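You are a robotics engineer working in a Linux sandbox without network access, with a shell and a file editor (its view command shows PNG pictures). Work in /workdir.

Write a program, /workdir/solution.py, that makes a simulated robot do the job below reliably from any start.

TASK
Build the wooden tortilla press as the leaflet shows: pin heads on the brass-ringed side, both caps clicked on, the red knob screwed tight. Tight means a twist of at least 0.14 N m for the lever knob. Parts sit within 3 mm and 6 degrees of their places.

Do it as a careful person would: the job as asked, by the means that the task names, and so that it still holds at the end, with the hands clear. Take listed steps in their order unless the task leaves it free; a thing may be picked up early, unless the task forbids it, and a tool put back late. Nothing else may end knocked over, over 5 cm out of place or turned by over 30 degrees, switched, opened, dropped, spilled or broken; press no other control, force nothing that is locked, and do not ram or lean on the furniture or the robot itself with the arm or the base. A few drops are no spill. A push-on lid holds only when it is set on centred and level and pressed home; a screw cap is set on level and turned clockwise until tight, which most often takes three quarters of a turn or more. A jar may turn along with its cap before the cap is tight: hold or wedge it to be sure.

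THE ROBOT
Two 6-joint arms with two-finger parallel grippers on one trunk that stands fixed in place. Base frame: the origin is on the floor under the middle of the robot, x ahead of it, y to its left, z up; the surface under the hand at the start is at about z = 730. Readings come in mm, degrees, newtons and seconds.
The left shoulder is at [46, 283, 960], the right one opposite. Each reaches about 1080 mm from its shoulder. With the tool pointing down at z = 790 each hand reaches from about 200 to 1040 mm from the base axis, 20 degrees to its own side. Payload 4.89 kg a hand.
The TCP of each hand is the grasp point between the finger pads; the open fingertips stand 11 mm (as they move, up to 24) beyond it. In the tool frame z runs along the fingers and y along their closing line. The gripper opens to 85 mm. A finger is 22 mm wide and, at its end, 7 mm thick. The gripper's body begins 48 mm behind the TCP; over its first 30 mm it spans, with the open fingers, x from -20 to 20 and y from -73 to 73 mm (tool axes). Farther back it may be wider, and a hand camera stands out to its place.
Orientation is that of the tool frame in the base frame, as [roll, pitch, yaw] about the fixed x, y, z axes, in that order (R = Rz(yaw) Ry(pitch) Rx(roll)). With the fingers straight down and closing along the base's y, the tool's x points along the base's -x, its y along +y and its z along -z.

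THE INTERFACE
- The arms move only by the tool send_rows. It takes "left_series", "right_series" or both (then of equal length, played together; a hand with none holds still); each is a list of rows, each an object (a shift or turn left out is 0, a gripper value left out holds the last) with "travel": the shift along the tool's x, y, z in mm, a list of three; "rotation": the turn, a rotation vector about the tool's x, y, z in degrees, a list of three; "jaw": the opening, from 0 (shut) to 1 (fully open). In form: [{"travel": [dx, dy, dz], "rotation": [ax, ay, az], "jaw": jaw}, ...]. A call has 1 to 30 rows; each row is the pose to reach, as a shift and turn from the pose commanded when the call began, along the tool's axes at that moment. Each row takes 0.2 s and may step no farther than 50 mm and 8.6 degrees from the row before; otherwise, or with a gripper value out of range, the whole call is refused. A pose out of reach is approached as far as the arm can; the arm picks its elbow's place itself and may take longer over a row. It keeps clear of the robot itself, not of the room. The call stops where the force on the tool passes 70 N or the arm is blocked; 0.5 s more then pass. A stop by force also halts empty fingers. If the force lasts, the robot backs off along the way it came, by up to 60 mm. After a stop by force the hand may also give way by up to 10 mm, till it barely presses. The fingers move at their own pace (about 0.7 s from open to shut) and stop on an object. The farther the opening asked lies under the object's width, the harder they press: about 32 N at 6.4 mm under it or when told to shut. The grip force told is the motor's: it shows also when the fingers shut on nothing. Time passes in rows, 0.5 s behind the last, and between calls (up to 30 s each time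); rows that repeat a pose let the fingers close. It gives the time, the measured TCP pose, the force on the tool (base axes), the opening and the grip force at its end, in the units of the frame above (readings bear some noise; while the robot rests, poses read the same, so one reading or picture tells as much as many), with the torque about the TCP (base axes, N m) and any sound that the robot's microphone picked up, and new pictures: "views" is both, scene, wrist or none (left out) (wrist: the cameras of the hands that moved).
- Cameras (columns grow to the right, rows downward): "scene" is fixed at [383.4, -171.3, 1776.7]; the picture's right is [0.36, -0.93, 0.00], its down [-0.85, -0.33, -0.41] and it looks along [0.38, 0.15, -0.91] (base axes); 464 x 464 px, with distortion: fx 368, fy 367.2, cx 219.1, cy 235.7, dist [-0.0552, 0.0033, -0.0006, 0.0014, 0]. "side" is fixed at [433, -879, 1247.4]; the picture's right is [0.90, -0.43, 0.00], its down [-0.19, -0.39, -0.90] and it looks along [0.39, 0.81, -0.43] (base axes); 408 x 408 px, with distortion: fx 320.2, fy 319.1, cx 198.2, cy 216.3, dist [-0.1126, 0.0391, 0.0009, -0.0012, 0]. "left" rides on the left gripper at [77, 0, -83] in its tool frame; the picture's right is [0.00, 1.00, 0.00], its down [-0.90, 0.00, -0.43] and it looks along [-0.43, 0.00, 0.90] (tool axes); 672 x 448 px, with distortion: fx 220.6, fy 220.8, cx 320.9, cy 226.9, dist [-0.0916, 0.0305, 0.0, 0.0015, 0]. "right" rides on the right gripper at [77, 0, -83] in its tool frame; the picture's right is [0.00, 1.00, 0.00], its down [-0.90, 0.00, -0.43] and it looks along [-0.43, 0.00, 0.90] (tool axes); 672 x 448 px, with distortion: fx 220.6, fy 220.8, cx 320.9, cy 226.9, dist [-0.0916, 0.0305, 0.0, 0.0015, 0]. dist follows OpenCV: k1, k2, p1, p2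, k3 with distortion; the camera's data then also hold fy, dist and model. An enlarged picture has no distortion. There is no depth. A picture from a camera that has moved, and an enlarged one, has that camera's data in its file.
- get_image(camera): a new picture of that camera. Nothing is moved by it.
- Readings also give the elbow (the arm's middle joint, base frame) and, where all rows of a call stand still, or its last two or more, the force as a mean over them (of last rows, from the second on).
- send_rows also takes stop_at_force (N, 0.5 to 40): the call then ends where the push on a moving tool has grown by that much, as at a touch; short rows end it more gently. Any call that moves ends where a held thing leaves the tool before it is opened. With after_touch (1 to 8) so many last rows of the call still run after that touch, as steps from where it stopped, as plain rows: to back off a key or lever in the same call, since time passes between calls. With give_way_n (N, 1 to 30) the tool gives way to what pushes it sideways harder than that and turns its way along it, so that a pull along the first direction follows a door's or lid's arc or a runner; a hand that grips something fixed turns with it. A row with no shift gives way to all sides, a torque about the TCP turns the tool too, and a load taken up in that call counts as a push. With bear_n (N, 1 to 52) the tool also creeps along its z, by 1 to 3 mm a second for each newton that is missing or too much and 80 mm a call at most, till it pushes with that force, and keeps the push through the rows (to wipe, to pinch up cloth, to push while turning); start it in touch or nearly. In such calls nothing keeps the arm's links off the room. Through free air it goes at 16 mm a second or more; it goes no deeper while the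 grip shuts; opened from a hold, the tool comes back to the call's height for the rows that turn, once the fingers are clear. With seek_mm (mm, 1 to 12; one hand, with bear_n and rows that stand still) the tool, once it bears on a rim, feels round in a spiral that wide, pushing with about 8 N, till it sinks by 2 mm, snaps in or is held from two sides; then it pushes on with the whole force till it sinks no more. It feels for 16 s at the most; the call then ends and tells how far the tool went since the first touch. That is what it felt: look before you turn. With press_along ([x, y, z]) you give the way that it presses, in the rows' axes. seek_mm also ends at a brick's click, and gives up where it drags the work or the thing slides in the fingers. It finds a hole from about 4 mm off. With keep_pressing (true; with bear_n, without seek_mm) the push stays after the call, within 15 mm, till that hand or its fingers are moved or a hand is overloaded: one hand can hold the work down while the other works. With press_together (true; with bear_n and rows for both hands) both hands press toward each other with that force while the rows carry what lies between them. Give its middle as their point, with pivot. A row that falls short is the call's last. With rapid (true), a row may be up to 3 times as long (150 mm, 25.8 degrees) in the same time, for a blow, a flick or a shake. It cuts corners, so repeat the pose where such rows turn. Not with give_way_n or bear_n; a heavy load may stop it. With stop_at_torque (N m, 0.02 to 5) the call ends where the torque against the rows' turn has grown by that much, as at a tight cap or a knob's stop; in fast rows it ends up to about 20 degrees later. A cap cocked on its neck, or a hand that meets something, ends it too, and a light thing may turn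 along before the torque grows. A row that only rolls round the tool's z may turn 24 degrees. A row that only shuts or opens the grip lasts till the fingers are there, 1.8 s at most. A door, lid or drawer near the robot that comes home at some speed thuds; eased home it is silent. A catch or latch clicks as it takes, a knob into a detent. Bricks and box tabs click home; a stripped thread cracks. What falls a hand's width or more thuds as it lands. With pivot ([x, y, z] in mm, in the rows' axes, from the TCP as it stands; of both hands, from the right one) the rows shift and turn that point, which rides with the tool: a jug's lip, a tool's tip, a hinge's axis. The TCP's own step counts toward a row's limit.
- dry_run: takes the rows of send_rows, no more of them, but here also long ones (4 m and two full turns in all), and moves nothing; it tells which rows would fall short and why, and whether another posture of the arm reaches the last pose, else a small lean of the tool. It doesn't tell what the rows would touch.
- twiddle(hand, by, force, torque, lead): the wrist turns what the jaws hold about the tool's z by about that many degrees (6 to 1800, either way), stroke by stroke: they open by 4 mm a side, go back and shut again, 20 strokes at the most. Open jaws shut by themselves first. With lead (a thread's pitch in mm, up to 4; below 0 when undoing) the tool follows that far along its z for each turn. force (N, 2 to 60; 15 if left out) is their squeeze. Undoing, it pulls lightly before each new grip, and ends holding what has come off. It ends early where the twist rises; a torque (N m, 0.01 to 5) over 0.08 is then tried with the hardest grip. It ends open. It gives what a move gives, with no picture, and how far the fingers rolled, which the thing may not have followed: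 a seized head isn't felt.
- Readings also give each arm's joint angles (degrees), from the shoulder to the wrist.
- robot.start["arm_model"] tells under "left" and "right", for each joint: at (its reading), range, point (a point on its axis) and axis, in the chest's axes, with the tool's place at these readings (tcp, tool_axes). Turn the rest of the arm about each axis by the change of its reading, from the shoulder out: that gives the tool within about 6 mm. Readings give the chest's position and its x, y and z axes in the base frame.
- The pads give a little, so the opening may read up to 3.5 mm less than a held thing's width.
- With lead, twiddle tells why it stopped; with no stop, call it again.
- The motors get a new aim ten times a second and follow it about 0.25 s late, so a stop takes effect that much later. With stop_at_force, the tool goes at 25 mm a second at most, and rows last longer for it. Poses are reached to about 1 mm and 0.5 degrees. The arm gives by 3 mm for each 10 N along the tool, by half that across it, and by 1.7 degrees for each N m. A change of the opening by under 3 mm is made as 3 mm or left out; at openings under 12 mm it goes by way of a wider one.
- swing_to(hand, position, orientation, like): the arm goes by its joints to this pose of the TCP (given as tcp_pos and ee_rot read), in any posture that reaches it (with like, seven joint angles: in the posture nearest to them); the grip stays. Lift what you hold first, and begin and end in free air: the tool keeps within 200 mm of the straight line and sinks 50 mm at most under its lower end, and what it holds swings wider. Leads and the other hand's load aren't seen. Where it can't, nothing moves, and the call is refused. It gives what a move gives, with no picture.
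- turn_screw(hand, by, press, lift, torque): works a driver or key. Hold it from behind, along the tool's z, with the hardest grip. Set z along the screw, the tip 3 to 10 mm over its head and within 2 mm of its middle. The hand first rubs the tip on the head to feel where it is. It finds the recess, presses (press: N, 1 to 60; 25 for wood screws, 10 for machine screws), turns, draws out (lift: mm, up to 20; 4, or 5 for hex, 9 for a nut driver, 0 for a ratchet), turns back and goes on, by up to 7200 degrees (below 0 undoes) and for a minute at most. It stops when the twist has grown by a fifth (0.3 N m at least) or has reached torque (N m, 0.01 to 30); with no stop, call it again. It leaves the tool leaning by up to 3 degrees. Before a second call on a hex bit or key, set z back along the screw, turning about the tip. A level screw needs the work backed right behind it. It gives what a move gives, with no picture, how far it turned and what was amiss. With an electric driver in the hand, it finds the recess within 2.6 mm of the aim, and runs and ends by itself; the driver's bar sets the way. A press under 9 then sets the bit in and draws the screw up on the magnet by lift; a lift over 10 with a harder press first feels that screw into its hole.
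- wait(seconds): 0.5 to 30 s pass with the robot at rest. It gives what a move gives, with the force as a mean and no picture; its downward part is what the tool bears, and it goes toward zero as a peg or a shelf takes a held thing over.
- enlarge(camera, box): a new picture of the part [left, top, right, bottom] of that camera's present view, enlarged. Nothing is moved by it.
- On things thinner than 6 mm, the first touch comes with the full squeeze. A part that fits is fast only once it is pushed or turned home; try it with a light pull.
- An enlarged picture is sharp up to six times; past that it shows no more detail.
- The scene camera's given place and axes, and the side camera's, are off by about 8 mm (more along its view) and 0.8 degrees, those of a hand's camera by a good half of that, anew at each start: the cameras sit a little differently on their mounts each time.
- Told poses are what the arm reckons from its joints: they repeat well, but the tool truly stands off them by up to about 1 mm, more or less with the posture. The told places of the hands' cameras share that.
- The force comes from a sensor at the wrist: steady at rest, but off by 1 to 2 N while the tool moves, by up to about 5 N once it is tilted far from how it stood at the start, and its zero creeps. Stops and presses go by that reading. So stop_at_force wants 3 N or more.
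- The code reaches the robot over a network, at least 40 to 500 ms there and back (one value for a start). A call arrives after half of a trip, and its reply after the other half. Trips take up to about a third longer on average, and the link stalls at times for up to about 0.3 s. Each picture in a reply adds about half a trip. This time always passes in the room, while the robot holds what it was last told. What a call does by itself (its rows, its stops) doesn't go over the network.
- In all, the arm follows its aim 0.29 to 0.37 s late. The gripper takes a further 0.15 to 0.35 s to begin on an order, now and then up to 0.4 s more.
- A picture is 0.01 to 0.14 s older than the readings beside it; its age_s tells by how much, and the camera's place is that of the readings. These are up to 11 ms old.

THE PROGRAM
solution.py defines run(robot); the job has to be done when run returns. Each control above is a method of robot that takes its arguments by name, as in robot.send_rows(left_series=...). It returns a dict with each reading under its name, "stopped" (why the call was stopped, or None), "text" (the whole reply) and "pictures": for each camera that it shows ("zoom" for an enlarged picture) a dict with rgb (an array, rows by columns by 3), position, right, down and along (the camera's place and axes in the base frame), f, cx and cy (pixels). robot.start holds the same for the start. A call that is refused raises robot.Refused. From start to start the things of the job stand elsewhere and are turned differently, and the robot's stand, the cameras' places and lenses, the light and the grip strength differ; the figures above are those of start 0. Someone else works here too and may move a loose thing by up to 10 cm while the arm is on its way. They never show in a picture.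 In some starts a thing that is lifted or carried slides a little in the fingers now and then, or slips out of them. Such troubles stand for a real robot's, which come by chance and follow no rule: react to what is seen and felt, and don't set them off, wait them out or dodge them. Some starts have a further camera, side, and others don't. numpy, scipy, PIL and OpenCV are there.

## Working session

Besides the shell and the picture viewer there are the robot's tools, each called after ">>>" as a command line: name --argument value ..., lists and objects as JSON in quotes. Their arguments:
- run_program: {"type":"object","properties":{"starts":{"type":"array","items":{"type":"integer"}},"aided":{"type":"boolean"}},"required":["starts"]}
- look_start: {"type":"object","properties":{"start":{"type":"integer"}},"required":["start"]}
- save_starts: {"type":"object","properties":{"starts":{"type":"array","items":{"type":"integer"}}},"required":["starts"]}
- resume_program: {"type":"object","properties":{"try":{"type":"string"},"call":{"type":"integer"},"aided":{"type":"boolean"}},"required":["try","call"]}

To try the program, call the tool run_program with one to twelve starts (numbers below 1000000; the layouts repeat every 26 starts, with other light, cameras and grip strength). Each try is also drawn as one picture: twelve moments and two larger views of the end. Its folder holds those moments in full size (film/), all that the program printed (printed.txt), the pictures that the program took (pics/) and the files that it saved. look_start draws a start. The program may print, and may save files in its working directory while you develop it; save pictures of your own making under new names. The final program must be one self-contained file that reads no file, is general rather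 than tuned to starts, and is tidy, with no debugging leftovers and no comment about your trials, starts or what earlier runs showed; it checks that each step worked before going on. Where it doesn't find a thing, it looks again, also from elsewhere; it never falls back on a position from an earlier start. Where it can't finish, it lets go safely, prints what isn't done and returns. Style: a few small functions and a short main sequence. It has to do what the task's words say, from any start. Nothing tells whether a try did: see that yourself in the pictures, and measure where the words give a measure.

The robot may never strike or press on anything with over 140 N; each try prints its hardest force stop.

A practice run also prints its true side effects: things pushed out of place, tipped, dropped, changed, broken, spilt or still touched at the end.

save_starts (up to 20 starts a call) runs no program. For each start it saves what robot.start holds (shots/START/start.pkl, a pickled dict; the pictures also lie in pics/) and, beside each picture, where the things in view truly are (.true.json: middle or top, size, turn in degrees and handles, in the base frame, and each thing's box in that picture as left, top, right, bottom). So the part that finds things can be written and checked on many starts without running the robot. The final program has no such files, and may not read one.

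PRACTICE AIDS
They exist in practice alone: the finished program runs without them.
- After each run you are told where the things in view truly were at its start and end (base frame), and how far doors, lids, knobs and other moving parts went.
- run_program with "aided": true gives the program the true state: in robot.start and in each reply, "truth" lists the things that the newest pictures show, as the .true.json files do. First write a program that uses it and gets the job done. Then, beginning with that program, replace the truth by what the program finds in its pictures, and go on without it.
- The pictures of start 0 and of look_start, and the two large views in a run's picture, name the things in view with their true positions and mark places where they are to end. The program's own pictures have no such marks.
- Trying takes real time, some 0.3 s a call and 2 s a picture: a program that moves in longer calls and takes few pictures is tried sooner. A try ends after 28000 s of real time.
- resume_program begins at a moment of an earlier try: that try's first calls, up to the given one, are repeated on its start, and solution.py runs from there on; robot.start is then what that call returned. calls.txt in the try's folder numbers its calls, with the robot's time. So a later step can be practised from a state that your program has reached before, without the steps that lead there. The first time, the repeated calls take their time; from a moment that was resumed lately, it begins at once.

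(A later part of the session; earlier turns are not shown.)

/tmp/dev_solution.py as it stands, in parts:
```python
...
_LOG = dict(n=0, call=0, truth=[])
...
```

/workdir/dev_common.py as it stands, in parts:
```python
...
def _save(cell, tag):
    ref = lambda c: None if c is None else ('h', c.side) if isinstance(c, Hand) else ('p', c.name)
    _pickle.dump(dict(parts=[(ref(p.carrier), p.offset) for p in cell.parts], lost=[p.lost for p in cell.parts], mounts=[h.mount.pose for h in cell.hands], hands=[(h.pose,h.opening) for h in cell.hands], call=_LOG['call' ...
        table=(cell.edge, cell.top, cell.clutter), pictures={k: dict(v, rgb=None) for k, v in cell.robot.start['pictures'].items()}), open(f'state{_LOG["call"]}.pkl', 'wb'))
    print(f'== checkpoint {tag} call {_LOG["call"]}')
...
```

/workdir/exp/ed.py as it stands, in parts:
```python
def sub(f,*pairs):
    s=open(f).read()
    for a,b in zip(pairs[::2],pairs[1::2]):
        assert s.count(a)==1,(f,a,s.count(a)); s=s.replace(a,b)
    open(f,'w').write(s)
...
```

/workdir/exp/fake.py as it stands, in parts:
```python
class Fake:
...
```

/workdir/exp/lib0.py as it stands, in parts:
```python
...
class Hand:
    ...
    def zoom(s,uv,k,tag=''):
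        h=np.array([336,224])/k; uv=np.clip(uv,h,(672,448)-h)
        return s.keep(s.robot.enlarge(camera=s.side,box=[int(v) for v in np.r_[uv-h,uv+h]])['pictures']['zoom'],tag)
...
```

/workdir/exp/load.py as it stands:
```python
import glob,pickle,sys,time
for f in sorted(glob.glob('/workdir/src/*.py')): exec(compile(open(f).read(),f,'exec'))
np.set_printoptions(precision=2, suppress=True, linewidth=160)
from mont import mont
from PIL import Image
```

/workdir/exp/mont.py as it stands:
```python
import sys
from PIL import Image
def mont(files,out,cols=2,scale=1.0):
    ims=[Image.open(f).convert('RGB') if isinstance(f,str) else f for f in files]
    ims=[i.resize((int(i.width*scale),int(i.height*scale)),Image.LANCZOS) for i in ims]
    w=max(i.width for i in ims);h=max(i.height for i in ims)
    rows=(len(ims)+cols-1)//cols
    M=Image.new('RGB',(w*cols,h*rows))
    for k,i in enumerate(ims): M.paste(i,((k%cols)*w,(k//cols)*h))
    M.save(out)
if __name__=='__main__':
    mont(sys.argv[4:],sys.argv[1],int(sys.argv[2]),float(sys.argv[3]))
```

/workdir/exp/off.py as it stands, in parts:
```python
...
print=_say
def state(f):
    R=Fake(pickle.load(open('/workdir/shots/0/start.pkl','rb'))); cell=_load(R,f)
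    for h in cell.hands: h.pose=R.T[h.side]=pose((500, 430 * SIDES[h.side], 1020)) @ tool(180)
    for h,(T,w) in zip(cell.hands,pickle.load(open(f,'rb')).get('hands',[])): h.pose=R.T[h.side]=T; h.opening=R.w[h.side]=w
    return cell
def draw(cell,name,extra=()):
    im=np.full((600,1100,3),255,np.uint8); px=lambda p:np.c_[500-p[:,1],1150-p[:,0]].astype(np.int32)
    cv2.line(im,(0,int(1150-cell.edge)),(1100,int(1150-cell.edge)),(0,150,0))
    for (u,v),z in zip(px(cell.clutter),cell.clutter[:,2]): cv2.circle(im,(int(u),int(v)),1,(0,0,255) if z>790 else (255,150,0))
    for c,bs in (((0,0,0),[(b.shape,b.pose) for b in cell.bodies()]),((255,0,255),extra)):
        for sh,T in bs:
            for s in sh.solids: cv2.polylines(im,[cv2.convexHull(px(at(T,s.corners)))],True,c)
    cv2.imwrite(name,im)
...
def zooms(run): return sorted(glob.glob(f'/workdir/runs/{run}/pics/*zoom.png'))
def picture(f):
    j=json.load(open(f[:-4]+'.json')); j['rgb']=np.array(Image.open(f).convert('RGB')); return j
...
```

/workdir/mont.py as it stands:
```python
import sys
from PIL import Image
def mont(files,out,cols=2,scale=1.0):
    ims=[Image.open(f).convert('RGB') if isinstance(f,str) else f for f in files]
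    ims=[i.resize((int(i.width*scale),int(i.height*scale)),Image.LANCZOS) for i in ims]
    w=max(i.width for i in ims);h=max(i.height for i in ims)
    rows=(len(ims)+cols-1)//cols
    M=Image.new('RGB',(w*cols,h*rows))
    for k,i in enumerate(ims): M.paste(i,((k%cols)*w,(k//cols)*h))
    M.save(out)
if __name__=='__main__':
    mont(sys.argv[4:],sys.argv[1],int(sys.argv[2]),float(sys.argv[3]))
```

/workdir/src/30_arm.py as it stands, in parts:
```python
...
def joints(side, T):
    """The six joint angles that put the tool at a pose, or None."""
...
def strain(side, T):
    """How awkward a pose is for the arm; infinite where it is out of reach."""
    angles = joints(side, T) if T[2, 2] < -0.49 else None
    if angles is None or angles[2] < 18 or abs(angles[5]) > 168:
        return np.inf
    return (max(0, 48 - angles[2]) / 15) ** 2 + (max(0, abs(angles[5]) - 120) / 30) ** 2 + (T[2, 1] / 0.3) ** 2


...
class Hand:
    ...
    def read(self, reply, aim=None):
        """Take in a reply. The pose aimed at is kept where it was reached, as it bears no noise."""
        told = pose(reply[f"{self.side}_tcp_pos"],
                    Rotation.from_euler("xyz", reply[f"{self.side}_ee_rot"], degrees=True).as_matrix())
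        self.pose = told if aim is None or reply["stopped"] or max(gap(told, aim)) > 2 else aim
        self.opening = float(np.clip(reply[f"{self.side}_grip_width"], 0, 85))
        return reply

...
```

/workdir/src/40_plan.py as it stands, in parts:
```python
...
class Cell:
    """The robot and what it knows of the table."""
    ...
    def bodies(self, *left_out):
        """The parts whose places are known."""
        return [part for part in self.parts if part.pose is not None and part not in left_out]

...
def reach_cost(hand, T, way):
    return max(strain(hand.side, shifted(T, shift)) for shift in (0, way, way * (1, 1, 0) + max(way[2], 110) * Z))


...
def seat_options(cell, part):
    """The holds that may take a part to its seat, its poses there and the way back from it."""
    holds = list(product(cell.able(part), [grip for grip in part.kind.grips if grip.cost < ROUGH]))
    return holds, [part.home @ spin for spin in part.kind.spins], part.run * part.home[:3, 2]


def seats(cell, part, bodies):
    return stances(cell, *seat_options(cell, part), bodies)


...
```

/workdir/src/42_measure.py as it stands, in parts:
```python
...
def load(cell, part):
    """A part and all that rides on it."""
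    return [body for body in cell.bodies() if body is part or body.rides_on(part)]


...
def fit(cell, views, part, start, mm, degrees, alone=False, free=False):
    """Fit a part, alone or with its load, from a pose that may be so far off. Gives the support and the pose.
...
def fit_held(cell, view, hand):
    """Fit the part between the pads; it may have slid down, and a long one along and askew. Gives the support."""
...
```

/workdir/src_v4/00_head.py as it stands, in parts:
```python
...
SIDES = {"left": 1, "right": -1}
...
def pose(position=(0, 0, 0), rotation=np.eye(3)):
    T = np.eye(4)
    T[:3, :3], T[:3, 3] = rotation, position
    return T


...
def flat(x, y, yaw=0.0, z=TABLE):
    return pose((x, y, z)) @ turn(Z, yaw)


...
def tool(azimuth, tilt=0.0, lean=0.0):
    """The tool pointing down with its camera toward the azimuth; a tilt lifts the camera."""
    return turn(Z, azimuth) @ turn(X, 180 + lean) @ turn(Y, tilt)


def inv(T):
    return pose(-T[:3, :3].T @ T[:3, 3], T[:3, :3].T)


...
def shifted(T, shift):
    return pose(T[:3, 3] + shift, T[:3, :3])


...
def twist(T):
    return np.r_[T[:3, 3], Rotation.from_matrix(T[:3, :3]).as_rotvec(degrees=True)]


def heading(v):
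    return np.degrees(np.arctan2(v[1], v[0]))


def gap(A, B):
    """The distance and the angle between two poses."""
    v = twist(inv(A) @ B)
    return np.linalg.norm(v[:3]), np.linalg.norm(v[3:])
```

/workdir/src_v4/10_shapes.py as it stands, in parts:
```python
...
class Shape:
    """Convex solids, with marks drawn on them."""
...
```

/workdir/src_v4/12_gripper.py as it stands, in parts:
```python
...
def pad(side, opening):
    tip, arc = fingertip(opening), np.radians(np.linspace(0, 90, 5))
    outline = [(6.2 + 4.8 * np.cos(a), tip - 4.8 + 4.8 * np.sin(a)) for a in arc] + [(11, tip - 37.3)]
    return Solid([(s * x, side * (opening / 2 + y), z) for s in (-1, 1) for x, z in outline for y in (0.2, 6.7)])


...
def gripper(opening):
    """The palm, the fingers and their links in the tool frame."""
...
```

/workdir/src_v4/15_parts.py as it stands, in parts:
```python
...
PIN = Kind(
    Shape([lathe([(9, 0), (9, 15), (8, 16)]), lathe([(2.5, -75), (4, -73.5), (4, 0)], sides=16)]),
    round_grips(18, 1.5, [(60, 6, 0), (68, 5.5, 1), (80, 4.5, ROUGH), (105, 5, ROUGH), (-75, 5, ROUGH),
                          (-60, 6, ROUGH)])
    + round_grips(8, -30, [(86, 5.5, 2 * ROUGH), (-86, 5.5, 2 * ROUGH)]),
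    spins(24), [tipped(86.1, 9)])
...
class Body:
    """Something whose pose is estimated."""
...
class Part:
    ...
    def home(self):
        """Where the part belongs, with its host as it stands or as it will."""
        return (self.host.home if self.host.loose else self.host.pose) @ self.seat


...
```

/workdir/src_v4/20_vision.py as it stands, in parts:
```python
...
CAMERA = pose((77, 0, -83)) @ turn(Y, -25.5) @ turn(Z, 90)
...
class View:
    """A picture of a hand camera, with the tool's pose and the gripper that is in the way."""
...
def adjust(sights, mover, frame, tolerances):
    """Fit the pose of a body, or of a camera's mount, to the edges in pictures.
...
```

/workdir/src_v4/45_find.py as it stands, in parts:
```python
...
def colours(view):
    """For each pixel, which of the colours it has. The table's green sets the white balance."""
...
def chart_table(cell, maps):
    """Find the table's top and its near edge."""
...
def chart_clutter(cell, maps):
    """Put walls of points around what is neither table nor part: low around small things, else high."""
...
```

>>> run_program --starts '[13,14,15,16,17,18]'

```text
start 13: the program ran to its end; ended at 1083 s after 371 calls; force stops 0; side effects: none; picture: runs/032_start13/film.png
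truly, at the start (base frame, mm): press base middle [874.0, -210.0, 790.0], turned 68.0 degrees; press lid middle [943.0, 130.0, 759.0], turned 82.0 degrees; pressure block middle [780.0, -20.0, 737.0], turned 29.0 degrees; press lever middle [896.0, -529.0, 749.0], turned -102.0 degrees; hinge pin middle [715.0, 160.0, 737.0], turned -3.0 degrees; hinge pin middle [790.0, 108.0, 737.0], turned 17.0 degrees; lever knob middle [686.0, -95.0, 745.0], turned -52.0 degrees; pin cap middle [1000.0, -363.0, 738.0], turned 145.0 degrees; pin cap middle [814.0, -404.0, 738.0], turned 133.0 degrees; domino box middle [450.0, -780.0, 775.0], turned 4.0 degrees
truly, at the end (base frame, mm): press base middle [818.0, -179.0, 790.0], turned 91.0 degrees; press lid middle [799.0, -180.0, 787.0], turned 91.0 degrees; pressure block middle [818.0, -180.0, 813.0], turned -90.0 degrees; press lever middle [802.0, -179.0, 839.0], turned 91.0 degrees; hinge pin middle [923.0, -179.0, 832.0], turned 1.0 degrees; hinge pin middle [713.0, -184.0, 792.0], turned -179.0 degrees; lever knob middle [686.0, -182.0, 862.0], turned -137.0 degrees; pin cap middle [922.0, -136.0, 832.0], turned 1.0 degrees; pin cap middle [712.0, -141.0, 792.0], turned 1.0 degrees; domino box middle [450.0, -780.0, 775.0], turned 4.0 degrees

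start 14: the program ran to its end; ended at 883 s after 302 calls; force stops 0; side effects: none; picture: runs/032_start14/film.png
truly, at the start (base frame, mm): press base middle [870.0, -151.0, 790.0], turned -111.0 degrees; press lid middle [947.0, 132.0, 759.0], turned 88.0 degrees; pressure block middle [865.0, -515.0, 737.0], turned -19.0 degrees; press lever middle [961.0, -422.0, 749.0], turned -4.0 degrees; hinge pin middle [707.0, 32.0, 737.0], turned -6.0 degrees; hinge pin middle [800.0, 46.0, 737.0], turned 7.0 degrees; lever knob middle [838.0, -425.0, 745.0], turned -69.0 degrees; pin cap middle [816.0, -326.0, 738.0], turned -172.0 degrees; pin cap middle [781.0, -363.0, 738.0], turned -73.0 degrees
truly, at the end (base frame, mm): press base middle [769.0, -183.0, 790.0], turned -110.0 degrees; press lid middle [787.0, -190.0, 787.0], turned -110.0 degrees; pressure block middle [770.0, -183.0, 813.0], turned -110.0 degrees; press lever middle [785.0, -189.0, 839.0], turned -110.0 degrees; hinge pin middle [869.0, -216.0, 792.0], turned -20.0 degrees; hinge pin middle [671.0, -146.0, 832.0], turned 161.0 degrees; lever knob middle [894.0, -229.0, 862.0], turned 90.0 degrees; pin cap middle [657.0, -186.0, 832.0], turned -20.0 degrees; pin cap middle [854.0, -257.0, 792.0], turned 160.0 degrees; domino box middle [450.0, -830.0, 775.0], turned 4.0 degrees
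Setback: the lid has shifted in the fingers

start 15: the program ran to its end; ended at 1166 s after 491 calls; force stops 0; side effects: none; picture: runs/032_start15/film.png
truly, at the start (base frame, mm): press base middle [821.0, -58.0, 790.0], turned -81.0 degrees; press lid middle [890.0, 202.0, 759.0], turned 5.0 degrees; pressure block middle [775.0, -219.0, 737.0], turned 83.0 degrees; press lever middle [794.0, -367.0, 749.0], turned 44.0 degrees; hinge pin middle [687.0, 228.0, 737.0], turned 4.0 degrees; hinge pin middle [762.0, 132.0, 737.0], turned 12.0 degrees; lever knob middle [957.0, -337.0, 745.0], turned 171.0 degrees; pin cap middle [983.0, -255.0, 738.0], turned -1.0 degrees; pin cap middle [942.0, -199.0, 738.0], turned -38.0 degrees; rubber seal middle [1000.0, 360.0, 734.0], turned 0.0 degrees
truly, at the end (base frame, mm): press base middle [722.0, -92.0, 790.0], turned -92.0 degrees; press lid middle [741.0, -93.0, 787.0], turned -92.0 degrees; pressure block middle [721.0, -92.0, 813.0], turned 87.0 degrees; press lever middle [738.0, -93.0, 839.0], turned -93.0 degrees; hinge pin middle [827.0, -94.0, 792.0], turned -2.0 degrees; hinge pin middle [618.0, -84.0, 832.0], turned -2.0 degrees; lever knob middle [854.0, -98.0, 862.0], turned -54.0 degrees; pin cap middle [825.0, -137.0, 792.0], turned 178.0 degrees; pin cap middle [616.0, -128.0, 832.0], turned 178.0 degrees; domino box middle [400.0, -730.0, 775.0], turned 4.0 degrees; domino middle [397.0, -835.0, 754.0], turned -116.0 degrees; domino middle [441.0, -853.0, 754.0], turned -174.0 degrees; domino middle [583.0, -833.0, 754.0], turned -143.0 degrees
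Setback: the lever slipped out of the fingers
Setback: the lever slipped out of the fingers
Setback: the lever pin does not go in

start 16: the program ran to its end; ended at 1912 s after 622 calls; force stops 0; side effects: none; picture: runs/032_start16/film.png
truly, at the start (base frame, mm): press base middle [864.0, -77.0, 790.0], turned -90.0 degrees; press lid middle [939.0, 168.0, 759.0], turned 26.0 degrees; pressure block middle [752.0, -205.0, 737.0], turned -73.0 degrees; press lever middle [891.0, -307.0, 749.0], turned 9.0 degrees; hinge pin middle [719.0, 93.0, 737.0], turned 33.0 degrees; hinge pin middle [789.0, 176.0, 737.0], turned 19.0 degrees; lever knob middle [789.0, -353.0, 745.0], turned -67.0 degrees; pin cap middle [797.0, 43.0, 738.0], turned -12.0 degrees; pin cap middle [800.0, -288.0, 738.0], turned 62.0 degrees; domino box middle [450.0, -730.0, 775.0], turned 4.0 degrees
truly, at the end (base frame, mm): press base middle [770.0, -127.0, 790.0], turned -113.0 degrees; press lid middle [788.0, -134.0, 787.0], turned -113.0 degrees; pressure block middle [770.0, -127.0, 813.0], turned -113.0 degrees; press lever middle [786.0, -132.0, 839.0], turned -112.0 degrees; hinge pin middle [868.0, -166.0, 792.0], turned -23.0 degrees; hinge pin middle [675.0, -84.0, 832.0], turned -24.0 degrees; lever knob middle [710.0, -240.0, 745.0], turned -70.0 degrees; pin cap middle [851.0, -205.0, 792.0], turned -23.0 degrees; pin cap middle [658.0, -124.0, 833.0], turned 159.0 degrees; domino box middle [450.0, -730.0, 775.0], turned 4.0 degrees; domino middle [447.0, -835.0, 754.0], turned -116.0 degrees; domino middle [491.0, -853.0, 754.0], turned -174.0 degrees
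Setback: the base is not where it was
Setback: the knob could not be fetched
Setback: the knob could not be fetched
Setback: the knob could not be fetched
Setback: the knob could not be fetched
Not done: fitting the knob, tightening the knob

start 17: the program ran to its end; ended at 1084 s after 391 calls; force stops 0; side effects: none; picture: runs/032_start17/film.png
truly, at the start (base frame, mm): press base middle [822.0, -116.0, 790.0], turned 85.0 degrees; press lid middle [946.0, 169.0, 759.0], turned 21.0 degrees; pressure block middle [940.0, -508.0, 737.0], turned 40.0 degrees; press lever middle [815.0, -378.0, 749.0], turned -87.0 degrees; hinge pin middle [730.0, 121.0, 737.0], turned 4.0 degrees; hinge pin middle [775.0, 238.0, 737.0], turned 9.0 degrees; lever knob middle [772.0, -260.0, 745.0], turned -66.0 degrees; pin cap middle [907.0, -315.0, 738.0], turned -70.0 degrees; pin cap middle [1033.0, -223.0, 738.0], turned -38.0 degrees; domino box middle [450.0, -730.0, 775.0], turned 4.0 degrees
truly, at the end (base frame, mm): press base middle [823.0, -115.0, 790.0], turned 85.0 degrees; press lid middle [804.0, -114.0, 787.0], turned 84.0 degrees; pressure block middle [823.0, -115.0, 813.0], turned 84.0 degrees; press lever middle [806.0, -113.0, 839.0], turned 85.0 degrees; hinge pin middle [927.0, -127.0, 832.0], turned 175.0 degrees; hinge pin middle [718.0, -108.0, 792.0], turned 175.0 degrees; lever knob middle [691.0, -102.0, 862.0], turned 38.0 degrees; pin cap middle [722.0, -65.0, 792.0], turned 175.0 degrees; pin cap middle [930.0, -84.0, 832.0], turned -5.0 degrees; domino box middle [450.0, -730.0, 775.0], turned 4.0 degrees; domino middle [447.0, -835.0, 754.0], turned -116.0 degrees; domino middle [491.0, -853.0, 754.0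], turned -174.0 degrees
Setback: the lid has something in the way of the fingers
Setback: the lid cap slipped out of the fingers

start 18: the program ran to its end; ended at 795 s after 287 calls; force stops 0; side effects: none; picture: runs/032_start18/film.png
truly, at the start (base frame, mm): press base middle [889.0, -94.0, 790.0], turned -92.0 degrees; press lid middle [884.0, 203.0, 759.0], turned -99.0 degrees; pressure block middle [897.0, -246.0, 737.0], turned 21.0 degrees; press lever middle [818.0, -413.0, 749.0], turned 85.0 degrees; hinge pin middle [672.0, 97.0, 737.0], turned 34.0 degrees; hinge pin middle [736.0, 189.0, 737.0], turned 19.0 degrees; lever knob middle [754.0, -245.0, 745.0], turned 177.0 degrees; pin cap middle [897.0, 38.0, 738.0], turned -138.0 degrees; pin cap middle [964.0, -251.0, 738.0], turned -115.0 degrees; rubber seal middle [1000.0, 360.0, 734.0], turned 0.0 degrees
truly, at the end (base frame, mm): press base middle [732.0, -129.0, 790.0], turned -80.0 degrees; press lid middle [751.0, -126.0, 787.0], turned -80.0 degrees; pressure block middle [732.0, -129.0, 813.0], turned 100.0 degrees; press lever middle [748.0, -126.0, 839.0], turned -79.0 degrees; hinge pin middle [629.0, -145.0, 832.0], turned 10.0 degrees; hinge pin middle [835.0, -107.0, 792.0], turned 10.0 degrees; lever knob middle [862.0, -104.0, 862.0], turned -107.0 degrees; pin cap middle [843.0, -150.0, 792.0], turned 10.0 degrees; pin cap middle [637.0, -188.0, 832.0], turned -170.0 degrees; domino box middle [400.0, -730.0, 775.0], turned 4.0 degrees; domino middle [397.0, -835.0, 754.0], turned -116.0 degrees; domino middle [441.0, -853.0, 754.0], turned -174.0 degrees; domino middle [583.0, -833.0, 754.0], turned -143.0 degrees
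```

```bash
cd /workdir; ls runs/032_start16; ls runs/032_start16/pics | grep zoom.png | tail -40 | tr '\n' ' '; sed -n 330,400p runs/032_start16/calls.txt | cut -c1-160
```

```text
calls.txt
film
film.png
pics
printed.txt
solution.py
340_zoom.png 351_zoom.png 362_zoom.png 372_zoom.png 383_zoom.png 396_zoom.png 412_zoom.png 415_zoom.png 420_zoom.png 423_zoom.png 426_zoom.png 431_zoom.png 442_zoom.png 453_zoom.png 463_zoom.png 474_zoom.png 485_zoom.png 499_zoom.png 502_zoom.png 507_zoom.png 511_zoom.png 515_zoom.png 518_zoom.png 530_zoom.png 540_zoom.png 551_zoom.png 563_zoom.png 574_zoom.png 584_zoom.png 598_zoom.png 601_zoom.png 607_zoom.png 610_zoom.png 613_zoom.png 618_zoom.png 630_zoom.png 640_zoom.png 654_zoom.png 664_zoom.png 674_zoom.png 330 893.2 s send_rows
331 908.4 s send_rows
332 909.8 s wait
333 910.1 s enlarge
334 911.6 s send_rows
335 914.8 s send_rows
336 916.9 s send_rows
337 918.6 s send_rows
338 921.3 s send_rows
339 923.3 s send_rows
340 924.8 s send_rows
341 943.5 s send_rows
342 950.5 s send_rows
343 954.7 s send_rows
344 956.0 s wait
345 956.4 s enlarge
346 957.7 s send_rows
347 960.9 s send_rows
348 963.5 s send_rows
349 970.7 s send_rows
350 977.6 s send_rows
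351 981.0 s send_rows
352 983.8 s send_rows
353 985.8 s send_rows
354 987.4 s send_rows
355 989.3 s send_rows
356 991.3 s send_rows
357 998.3 s send_rows
358 1003.7 s send_rows
359 1005.1 s wait
360 1005.4 s enlarge
361 1008.9 s send_rows
362 1010.2 s wait
363 1010.6 s enlarge
364 1017.9 s send_rows
365 1019.5 s send_rows
366 1024.5 s send_rows
367 1026.0 s wait
368 1026.3 s enlarge
369 1029.5 s send_rows
370 1030.8 s wait
371 1031.1 s enlarge
372 1037.7 s send_rows
373 1039.1 s wait
374 1039.4 s enlarge
375 1057.7 s send_rows
376 1059.3 s send_rows
377 1060.6 s wait
378 1060.9 s enlarge
379 1062.2 s send_rows
380 1065.4 s send_rows
381 1067.5 s send_rows
382 1069.8 s send_rows
383 1072.6 s send_rows
384 1074.5 s send_rows
385 1076.1 s send_rows
386 1094.1 s send_rows
387 1098.2 s send_rows
388 1099.5 s wait
389 1099.8 s enlarge
390 1101.2 s send_rows
391 1104.4 s send_rows
392 1106.6 s send_rows
393 1108.1 s send_rows
394 1110.9 s send_rows
395 1112.9 s send_rows
396 1114.5 s send_rows
397 1132.7 s send_rows
398 1134.0 s wait
399 1134.3 s enlarge
400 1135.7 s send_rows
```

View /workdir/runs/032_start16/film.png

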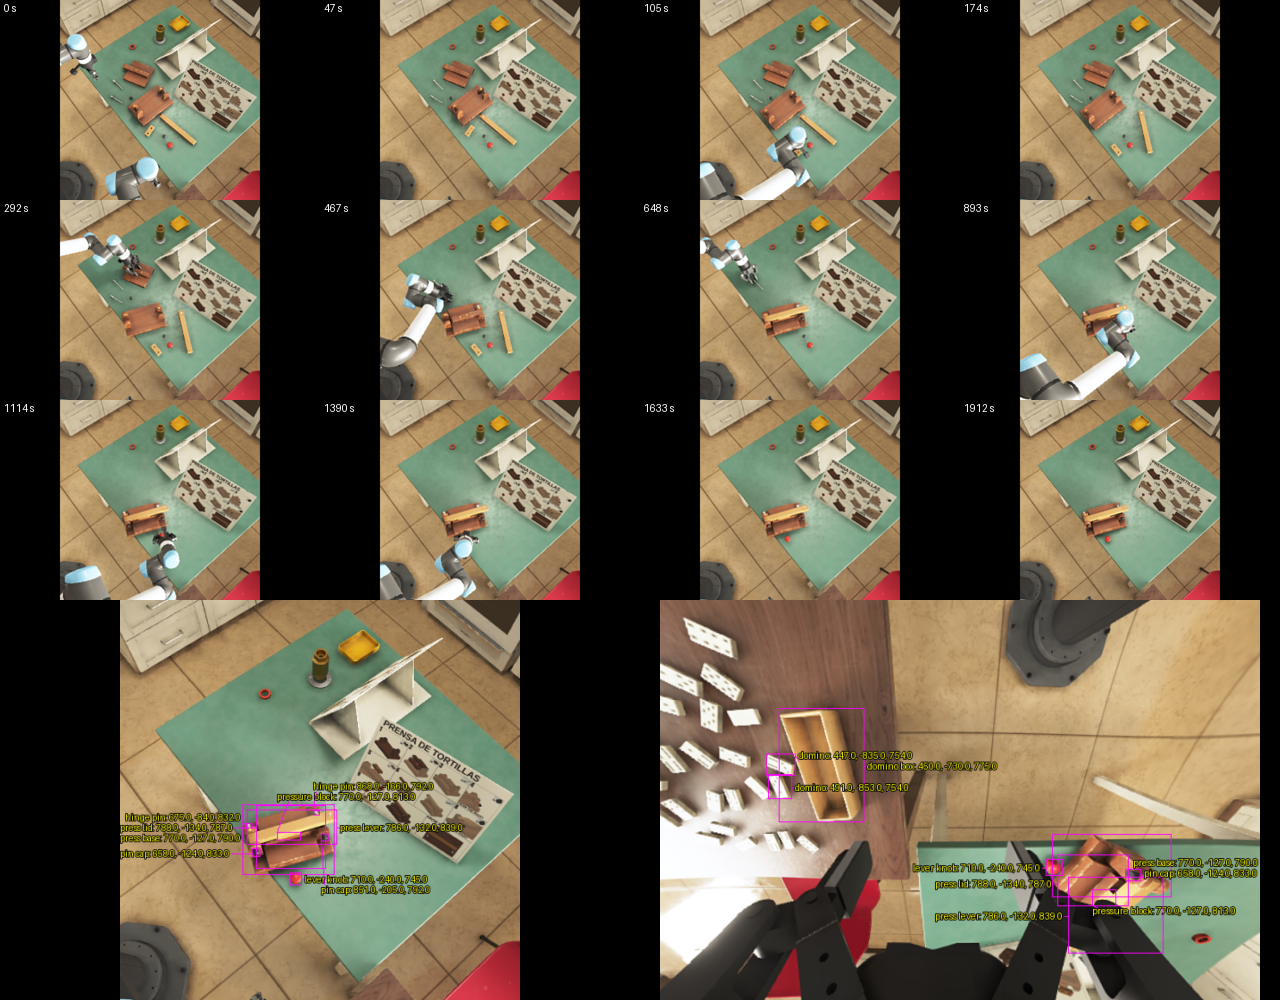

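```bash
cd /workdir && export OMP_NUM_THREADS=1 OPENBLAS_NUM_THREADS=1; cat exp/lay.py; cat > /tmp/d.py <<'E'
exec(open('/workdir/exp/off.py').read())
cell=state('runs/031_start1/'+[f for f in __import__('os').listdir('runs/031_start1') if f.endswith('pkl')][0])
for p in cell.parts: p.carrier=None; p.offset=flat(2000,0)
for x,y,a in [(770,-127,-113),(765,-127,-113),(760,-127,-113),(750,-127,-113),(769,-183,-110),(818,-179,91),(823,-115,85),(722,-92,-92),(732,-129,-80)]:
    cell.base.pose=flat(x,y,a); out=[]
    for p in cell.parts[1:]:
        holds,poses,way=seat_options(cell,p)
        c,h,g,T=min(((reach_cost(h,T@g.pose,way)+g.cost/2,h,g,T) for h,g in holds for T in poses),key=first)
        e=[joints(h.side,shifted(T@g.pose,s)) for s in (0,way*(1,1,0)+max(way[2],110)*Z)]
        out.append(f"{p.name.split()[-1]} {c:.1f}({min(q[2] if q is not None else 0 for q in e):.0f})")
    print(x,y,a,*out)
E
python /tmp/d.py
```

```text
import json,glob,numpy as np
def layout(k):
    out={}
    for f in glob.glob(f'/workdir/shots/*/pics/*.true.json'):
        s=int(f.split('/')[3])
        if s%26!=k: continue
        j=json.load(open(f)); j=j if isinstance(j,list) else j.get('things',j)
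        for t in j:
            if 'centre' in t: out[(t['name'],round(t['centre'][0]/8),round(t['centre'][1]/8))]=t
    return list(out.values())
if __name__=='__main__':
    for k in range(13):
        L=layout(k); print(k,'; '.join(f"{t['name'].split()[-1]} {t['centre'][0]:.0f},{t['centre'][1]:.0f},{t['yaw']:.0f} r{np.hypot(t['centre'][0]-60,abs(t['centre'][1])-420):.0f}" for t in sorted(L,key=lambda t:t['name']) if t['name'] in('press base','press lid','pressure block','press lever','hinge pin','lever knob','pin cap')))
770 -127 -113 lid 0.0(65) pin 3.0(42) cap 0.0(84) block 0.0(64) lever 0.0(67) pin 0.0(65) cap 0.0(116) knob 3.3(21)
765 -127 -113 lid 0.0(66) pin 2.9(43) cap 0.0(85) block 0.0(65) lever 0.0(68) pin 0.0(66) cap 0.0(117) knob 2.5(24)
760 -127 -113 lid 0.0(67) pin 2.8(45) cap 0.0(86) block 0.0(66) lever 0.0(69) pin 0.0(67) cap 0.0(118) knob 2.0(27)
750 -127 -113 lid 0.0(70) pin 2.8(48) cap 0.0(88) block 0.0(68) lever 0.0(71) pin 0.0(69) cap 0.0(119) knob 1.1(32)
769 -183 -110 lid 0.0(70) pin 3.6(35) cap 0.0(81) block 0.0(69) lever 0.0(72) pin 0.0(64) cap 0.0(116) knob 1.8(28)
818 -179 91 lid 0.0(60) pin 0.0(90) cap 0.0(76) block 0.0(57) lever 0.0(48) pin 0.7(55) cap 2.7(27) knob 0.0(81)
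823 -115 85 lid 0.0(52) pin 0.0(95) cap 0.0(79) block 0.0(48) lever 0.4(39) pin 0.2(41) cap 3.0(42) knob 0.0(74)
722 -92 -92 lid 0.0(72) pin 0.0(51) cap 0.0(72) block 0.0(71) lever 0.0(48) pin 0.0(96) cap 0.0(110) knob 2.1(26)
732 -129 -80 lid 0.0(73) pin 0.0(56) cap 0.0(54) block 0.0(72) lever 0.0(76) pin 0.0(93) cap 0.0(97) knob 2.6(24)
```

```bash
cd /workdir && export OMP_NUM_THREADS=1 OPENBLAS_NUM_THREADS=1; cat > exp/replay.py <<'E'
exec(open('/workdir/exp/off.py').read()); adjust=_adjust
def blank(run):
    "a cell with the mounts calibrated from a run's first pictures"
    cell=Cell(Fake(pickle.load(open('/workdir/shots/0/start.pkl','rb')))); P=[picture(f) for f in zooms(run)]
    for k,hand in enumerate(cell.hands):
        sights=[]
        for pic,o in zip(P[2*k:2*k+2],(30,85)):
            view=View(pic,hand.mount,o); pads,solids=Shape([pad(s,o) for s in (-1,1)]),view.gripper.shape.solids
            sights.append((view,Body(pads,view.tool),[Body(Shape(solids[2:4]+solids[5:]),view.tool)]))
        adjust(sights,hand.mount,CAMERA,(5,5,6,.4,.4,.4))
    return cell,P
E
cat > /tmp/d.py <<'E'
exec(open('/workdir/exp/replay.py').read())
cell,P=blank('032_start16'); N=[f[-12:-9] for f in zooms('032_start16')]
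i=N.index('598'); V=[View(P[i+k],cell.hands[k>1].mount,85) for k in range(4)]
cell.base.pose=flat(770,-127,-113)
for p in cell.parts[1:8]: p.carrier=p.host; p.offset=p.seat
k=cell.parts[8]; k.pose=flat(710,-240)
maps=[(v,colours(v)) for v in V]; chart_table(cell,maps); chart_clutter(cell,maps)
v=View(P[N.index('613')],cell.hands[1].mount,85); print(fit(cell,[v],cell.base,cell.base.pose,4,3)); print(fit(cell,[v],cell.parts[5],cell.parts[5].pose,2,1,True))
holds,poses,way=seat_options(cell,k); print(k.home[:3,3],[joints(h.side,shifted(poses[12]@g.pose,110*Z)) for h,g in holds])
print(seats(cell,k,cell.bodies(k)).values()); draw(cell,'v/d.png')
E
python /tmp/d.py
```

```text
(np.float64(0.8190779767926367), array([[  -0.38,    0.92,   -0.  ,  771.73],
       [  -0.92,   -0.38,    0.  , -127.94],
       [   0.  ,    0.  ,    1.  ,  731.45],
       [   0.  ,    0.  ,    0.  ,    1.  ]]))
(np.float64(0.9189899334531639), array([[  -0.37,    0.93,   -0.  ,  771.95],
       [  -0.93,   -0.37,    0.  , -126.97],
       [   0.  ,    0.  ,    1.  ,  821.51],
       [   0.  ,    0.  ,    0.  ,    1.  ]]))
[ 894.39 -176.28  847.56] [None, array([ -7.42,  61.56,  17.72,  89.99,   0.03, 119.37])]
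dict_values([])
```

```bash
cd /workdir && cat > /tmp/e.py <<'E'
exec(open('exp/ed.py').read())
sub('src/30_arm.py',"""    return (max(0, 48 - angles[2]) / 15) ** 2 + (max(0, abs(angles[5]) - 120) / 30) ** 2 + (T[2, 1] / 0.3) ** 2
""","""    excess = (48 - angles[2]) / 15, (30 - angles[2]) / 4, (abs(angles[5]) - 120) / 30, abs(T[2, 1]) / 0.3
    return sum(max(0, amount) ** 2 for amount in excess)
""")
sub('src/40_plan.py',"""    return max(strain(hand.side, shifted(T, shift)) for shift in (0, way, way * (1, 1, 0) + max(way[2], 110) * Z))
""","""    \"\"\"The strain at a pose and along the way back from it; it is better if the hand can also rise high there.\"\"\"
    here, back, high = (strain(hand.side, shifted(T, shift)) for shift in (0, way, (*way[:2], 110)))
    return max(here, back, min(high, 25))
""")
E
python /tmp/e.py; export OMP_NUM_THREADS=1 OPENBLAS_NUM_THREADS=1; python /tmp/d.py | tail -3 | cut -c1-100; for s in 14 15 17; do echo $s; python - <<E
import glob,json
Z=sorted(glob.glob('/workdir/runs/032_start$s/pics/*zoom.json'))
print(' '.join(f"{f[-13:-10]}:{json.load(open(f))['f']:.0f}" for f in Z))
E
done
```

```text
       [  -0.93,   -0.37,    0.  , -176.28],
       [   0.  ,    0.  ,    1.  ,  847.56],
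       [   0.  ,    0.  ,    0.  ,    1.  ]]))])
14
005:329 008:329 013:329 017:329 022:394 026:394 033:383 036:383 041:403 053:356 060:347 078:353 087:276 102:394 105:394 112:386 115:383 119:356 125:353 133:276 136:273 150:356 156:767 162:862 175:356 179:1276 191:906 204:356 207:629 214:366 222:356 225:294 227:1221 229:1245 237:206 240:206 250:356 255:767 262:862 274:356 278:1276 290:906 304:356 307:886 314:404 317:414 328:356 331:886 347:356
15
005:329 008:329 013:329 017:329 022:394 026:394 033:393 036:393 040:414 052:388 059:376 068:276 081:390 086:776 093:876 096:866 107:390 115:1294 128:963 131:954 145:390 150:865 161:661 168:392 176:390 181:294 183:1224 185:1237 197:394 201:394 206:393 209:393 214:434 217:313 221:441 225:389 228:294 230:1224 232:1243 237:294 239:1224 241:1237 252:396 255:394 260:393 263:393 267:434 270:313 274:441 277:389 281:294 283:1159 285:1280 297:294 299:1177 301:1286 308:227 311:229 321:389 325:776 332:876 335:874 342:874 349:874 357:865 364:866 367:789 370:858 377:865 385:865 388:818 395:818 398:834 405:858 422:394 425:394 431:393 434:392 437:392 441:776 447:876 455:866 465:392 472:1294 481:963 484:964 497:392 501:952 508:428 511:431 522:392 525:939 540:392
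17
005:329 008:329 013:329 017:329 022:409 026:406 033:388 036:388 040:341 047:346 059:405 062:408 069:389 072:388 079:472 082:394 087:402 094:342 100:346 107:258 121:338 127:807 143:755 151:857 162:341 167:1282 179:405 182:409 188:388 191:388 194:1028 198:842 202:841 205:340 209:1281 224:1107 234:1090 247:341 250:616 256:339 260:338 268:341 271:293 273:1226 275:1232 284:208 287:208 298:341 303:807 318:755 326:857 335:341 340:1282 354:1290 363:1059 366:1070 379:341 382:916 391:411 394:412 401:412 408:412 418:341 422:916 437:341
```

```bash
cd /workdir && python mont.py v/m.png 4 0.5 runs/032_start14/pics/{078,087,133}_zoom.png runs/032_start15/pics/{325,332,335,364,367,370,388,398,455}_zoom.png
```

```text
(no output)
```

View /workdir/v/m.png

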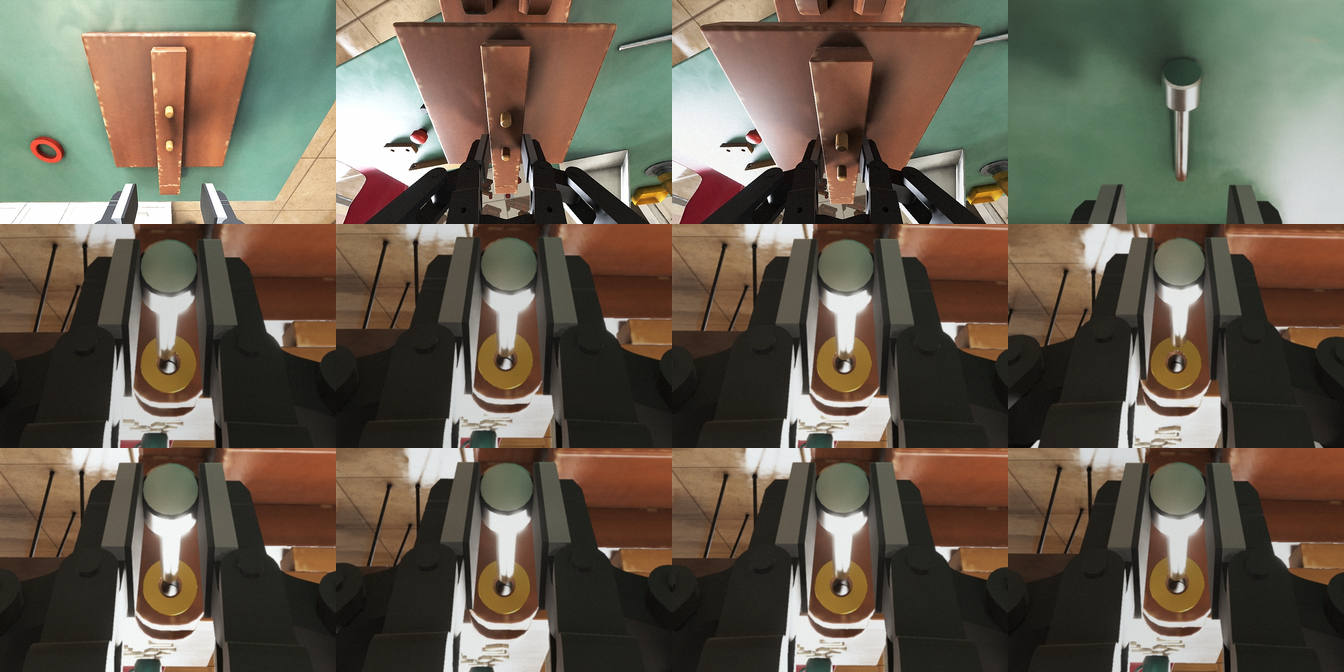

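```bash
cd /workdir && awk '{d=$2-p; p=$2; if ($1>=296 && $1<=425) printf "%s:%s%.1f ", $1, substr($4,1,1), d}' runs/032_start15/calls.txt; echo; head -3 runs/032_start15/calls.txt; cat runs/032_start15/pics/332_zoom.json | head -c 900; ls runs/032_start15/pics | sed -n 1,12p
```

```text
296:s4.2 297:s1.6 298:s0.9 299:w1.0 300:e0.1 301:s1.0 302:s0.9 303:s6.4 304:s2.5 305:s0.9 306:w1.0 307:e0.1 308:s1.0 309:s0.9 310:s6.3 311:s2.5 312:s0.9 313:w1.0 314:e0.1 315:s1.0 316:s0.9 317:s6.4 318:s2.5 319:s0.8 320:w1.1 321:e0.1 322:s1.0 323:w1.0 324:e0.1 325:s1.0 326:w1.0 327:e0.1 328:s1.0 329:s0.9 330:s2.8 331:s1.2 332:s0.9 333:w1.0 334:e0.1 335:s1.0 336:s0.9 337:s6.4 338:s2.4 339:s0.9 340:w1.1 341:e0.0 342:s1.0 343:w1.1 344:e0.0 345:s1.1 346:s0.8 347:s6.7 348:s2.4 349:s0.9 350:w1.0 351:e0.1 352:s1.0 353:w1.0 354:e0.1 355:s1.0 356:s0.9 357:s2.7 358:s1.2 359:s0.9 360:w1.0 361:e0.1 362:s1.0 363:s0.9 364:s2.9 365:s1.2 366:s0.9 367:s1.3 368:s0.8 369:s2.7 370:s2.5 371:s1.6 372:s1.3 373:s1.6 374:s6.7 375:s5.1 376:w1.1 377:e0.0 378:s3.0 379:w1.1 380:e0.0 381:s6.8 382:s1.3 383:s4.6 384:w1.1 385:e0.1 386:s2.5 387:w1.1 388:e0.0 389:s7.5 390:w1.0 391:e0.0 392:s6.4 393:s6.7 394:w1.3 395:e0.1 396:s0.9 397:s3.3 398:s1.8 399:s2.7 400:w1.1 401:e0.0 402:s1.1 403:s0.8 404:s6.4 405:s2.5 406:s0.9 407:w1.0 408:e0.1 409:s1.1 410:s0.9 411:s6.6 412:s2.7 413:s1.6 414:s1.1 415:s6.7 416:s0.9 417:w1.0 418:e0.1 419:s7.0 420:s1.8 421:s6.9 422:s4.4 423:w1.1 424:e0.0 425:s1.0 
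1 2.7 s send_rows
2 5.0 s send_rows
3 6.0 s wait
{"position": [629.9, 170.9, 883.3], "right": [0.9988, -0.0488, -0.0003], "down": [-0.0274, -0.5661, 0.8239], "along": [-0.0404, -0.8229, -0.5668], "f": 875.5, "cx": 336.6, "cy": -68.0, "age_s": 0.037}000_left.json
000_left.png
000_right.json
000_right.png
000_scene.json
000_scene.png
000_side.json
000_side.png
005_zoom.json
005_zoom.png
008_zoom.json
008_zoom.png
```

```bash
cd /workdir && export OMP_NUM_THREADS=1 OPENBLAS_NUM_THREADS=1; cat > /tmp/d.py <<'E'
exec(open('/workdir/exp/replay.py').read())
cell,P=blank('032_start15'); N=[f[-12:-9] for f in zooms('032_start15')]
V=[View(P[N.index(n)],cell.hands[k>1].mount,85) for k,n in enumerate(('252','255','260','263'))]
cell.base.pose=flat(722,-92,-92)
for p in cell.parts[1:6]: p.carrier=p.host; p.offset=p.seat
cell.parts[7].pose=flat(983,-255); cell.parts[8].pose=flat(957,-337)
maps=[(v,colours(v)) for v in V]; chart_table(cell,maps); chart_clutter(cell,maps)
for h in cell.hands:
    v=View(P[N.index('321')],h.mount,85); s,T=fit(cell,[v],cell.base,flat(722,-92,-92),4,3); print(h.side,s,T[:3,3],heading(T[:3,0]))
print(v.tool[:3,3]); h=cell.hands[int(v.tool[1,3]<-92)]
v=View(P[N.index('321')],cell.hands[1].mount,85); fit(cell,[v],cell.base,flat(722,-92,-92),4,3)
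for p in (cell.parts[1],cell.parts[5]): fit(cell,[v],p,p.pose,2,1,True); print(p.name,twist(inv(p.home)@p.pose))
pin=cell.parts[6]; h=cell.hands[0]; v=View(P[N.index('332')],h.mount,18); h.pose=v.tool; h.opening=18
for g in PIN.grips[:2]: print(gap(pin.home@pose((0,0,95)),v.tool@inv(g.pose))[0], (v.tool@inv(g.pose))[:3,2])
pin.carrier,pin.offset=h,inv(PIN.grips[0].pose); h.part=pin
for n in ('332','335','342','349','357','364','367','370','377','385','388','395','398','405','447','455'):
    v=View(P[N.index(n)],h.mount,18); h.pose=v.tool; a=pin.offset; s=fit_held(cell,v,h); b=cell.base.pose; s2=fit(cell,[v],cell.base,b,1.5,.5)[0]
    print(n,f'{s:.2f}',twist(PIN.grips[0].pose@pin.offset),f'base {s2:.2f}',twist(inv(b)@cell.base.pose)[[0,1,2,5]])
    if n=='332': _LOG['call']=300; cell.robot.start=dict(cell.robot.start,pictures={k:picture(f'runs/032_start15/pics/000_{k}.png') for k in SIDES}); _save(cell,'x')
    if n=='405': pin.offset=inv(PIN.grips[0].pose)
E
python /tmp/d.py; mv state300.pkl v/s15.pkl
```

```text
left 0.9400244511387099 [722.93 -91.16 731.58] -93.17756408232998
right 0.9436938782559753 [720.86 -91.31 730.35] -93.13045523325556
[661.34 -90.43 971.27]
lid [-0.18  0.14  0.15  0.   -0.    0.05]
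lever [ 0.31  0.   -0.03  0.   -0.   -0.07]
1.8226578903208708 [0.05 1.   0.  ]
1.1157383938409091 [ 0.05  0.99 -0.14]
332 0.76 [-0.22 -0.05 -0.27  0.94  0.11 -0.05] base 0.79 [-1.17  1.75 -0.93  0.55]
== checkpoint x call 300
335 0.77 [-0.16 -0.11 -0.41  1.    0.13 -0.11] base 0.82 [-0.52  0.02  0.11  0.35]
342 0.79 [-0.15 -0.12 -0.5   0.99  0.24 -0.14] base 0.84 [ 0.15  0.1  -0.21  0.08]
349 0.77 [-0.22 -0.15 -0.68  0.89  1.02 -0.19] base 0.78 [-0.04 -0.04  0.18  0.03]
357 0.78 [ 0.01 -0.07 -0.9   1.03  0.84 -0.22] base 0.80 [ 0.42  0.14 -0.05  0.12]
364 0.78 [-0.01 -0.26 -0.96  0.46  0.83 -0.22] base 0.83 [-0.09  0.    0.13 -0.07]
367 0.82 [ 0.06 -0.22 -1.04  0.47  0.73 -0.19] base 0.72 [ 0.82  0.01 -0.12  0.01]
370 0.77 [ 0.05 -0.23 -1.06  0.39  0.76 -0.18] base 0.84 [-0.56 -0.17 -0.2   0.02]
377 0.78 [ 0.03 -0.19 -1.06  0.53  0.85 -0.17] base 0.84 [-0.02  0.14  0.25  0.09]
385 0.79 [-0.28 -0.22 -1.26  0.39  2.87 -0.16] base 0.81 [-0.22  0.08 -0.02 -0.15]
388 0.80 [-0.29 -0.22 -1.29  0.44  2.9  -0.16] base 0.80 [ 0.63 -0.05 -0.17 -0.11]
395 0.79 [-0.07 -0.19 -1.43  0.56  2.98 -0.15] base 0.74 [ 0.86 -0.11  0.04  0.32]
398 0.83 [ 0.03 -0.2  -1.6   0.51  2.97 -0.14] base 0.81 [-0.43 -0.22  0.03 -0.  ]
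405 0.79 [ 0.16 -0.31 -1.35  0.02  1.24 -0.13] base 0.82 [-0.11  0.1   0.03  0.13]
447 0.77 [-0.05 -0.27 -0.02 -0.03  0.18 -0.07] base 0.77 [-0.   -0.01  0.24 -0.16]
455 0.77 [ 0.09 -0.21 -0.14  0.24  0.04 -0.07] base 0.81 [0.27 0.09 0.07 0.07]
```

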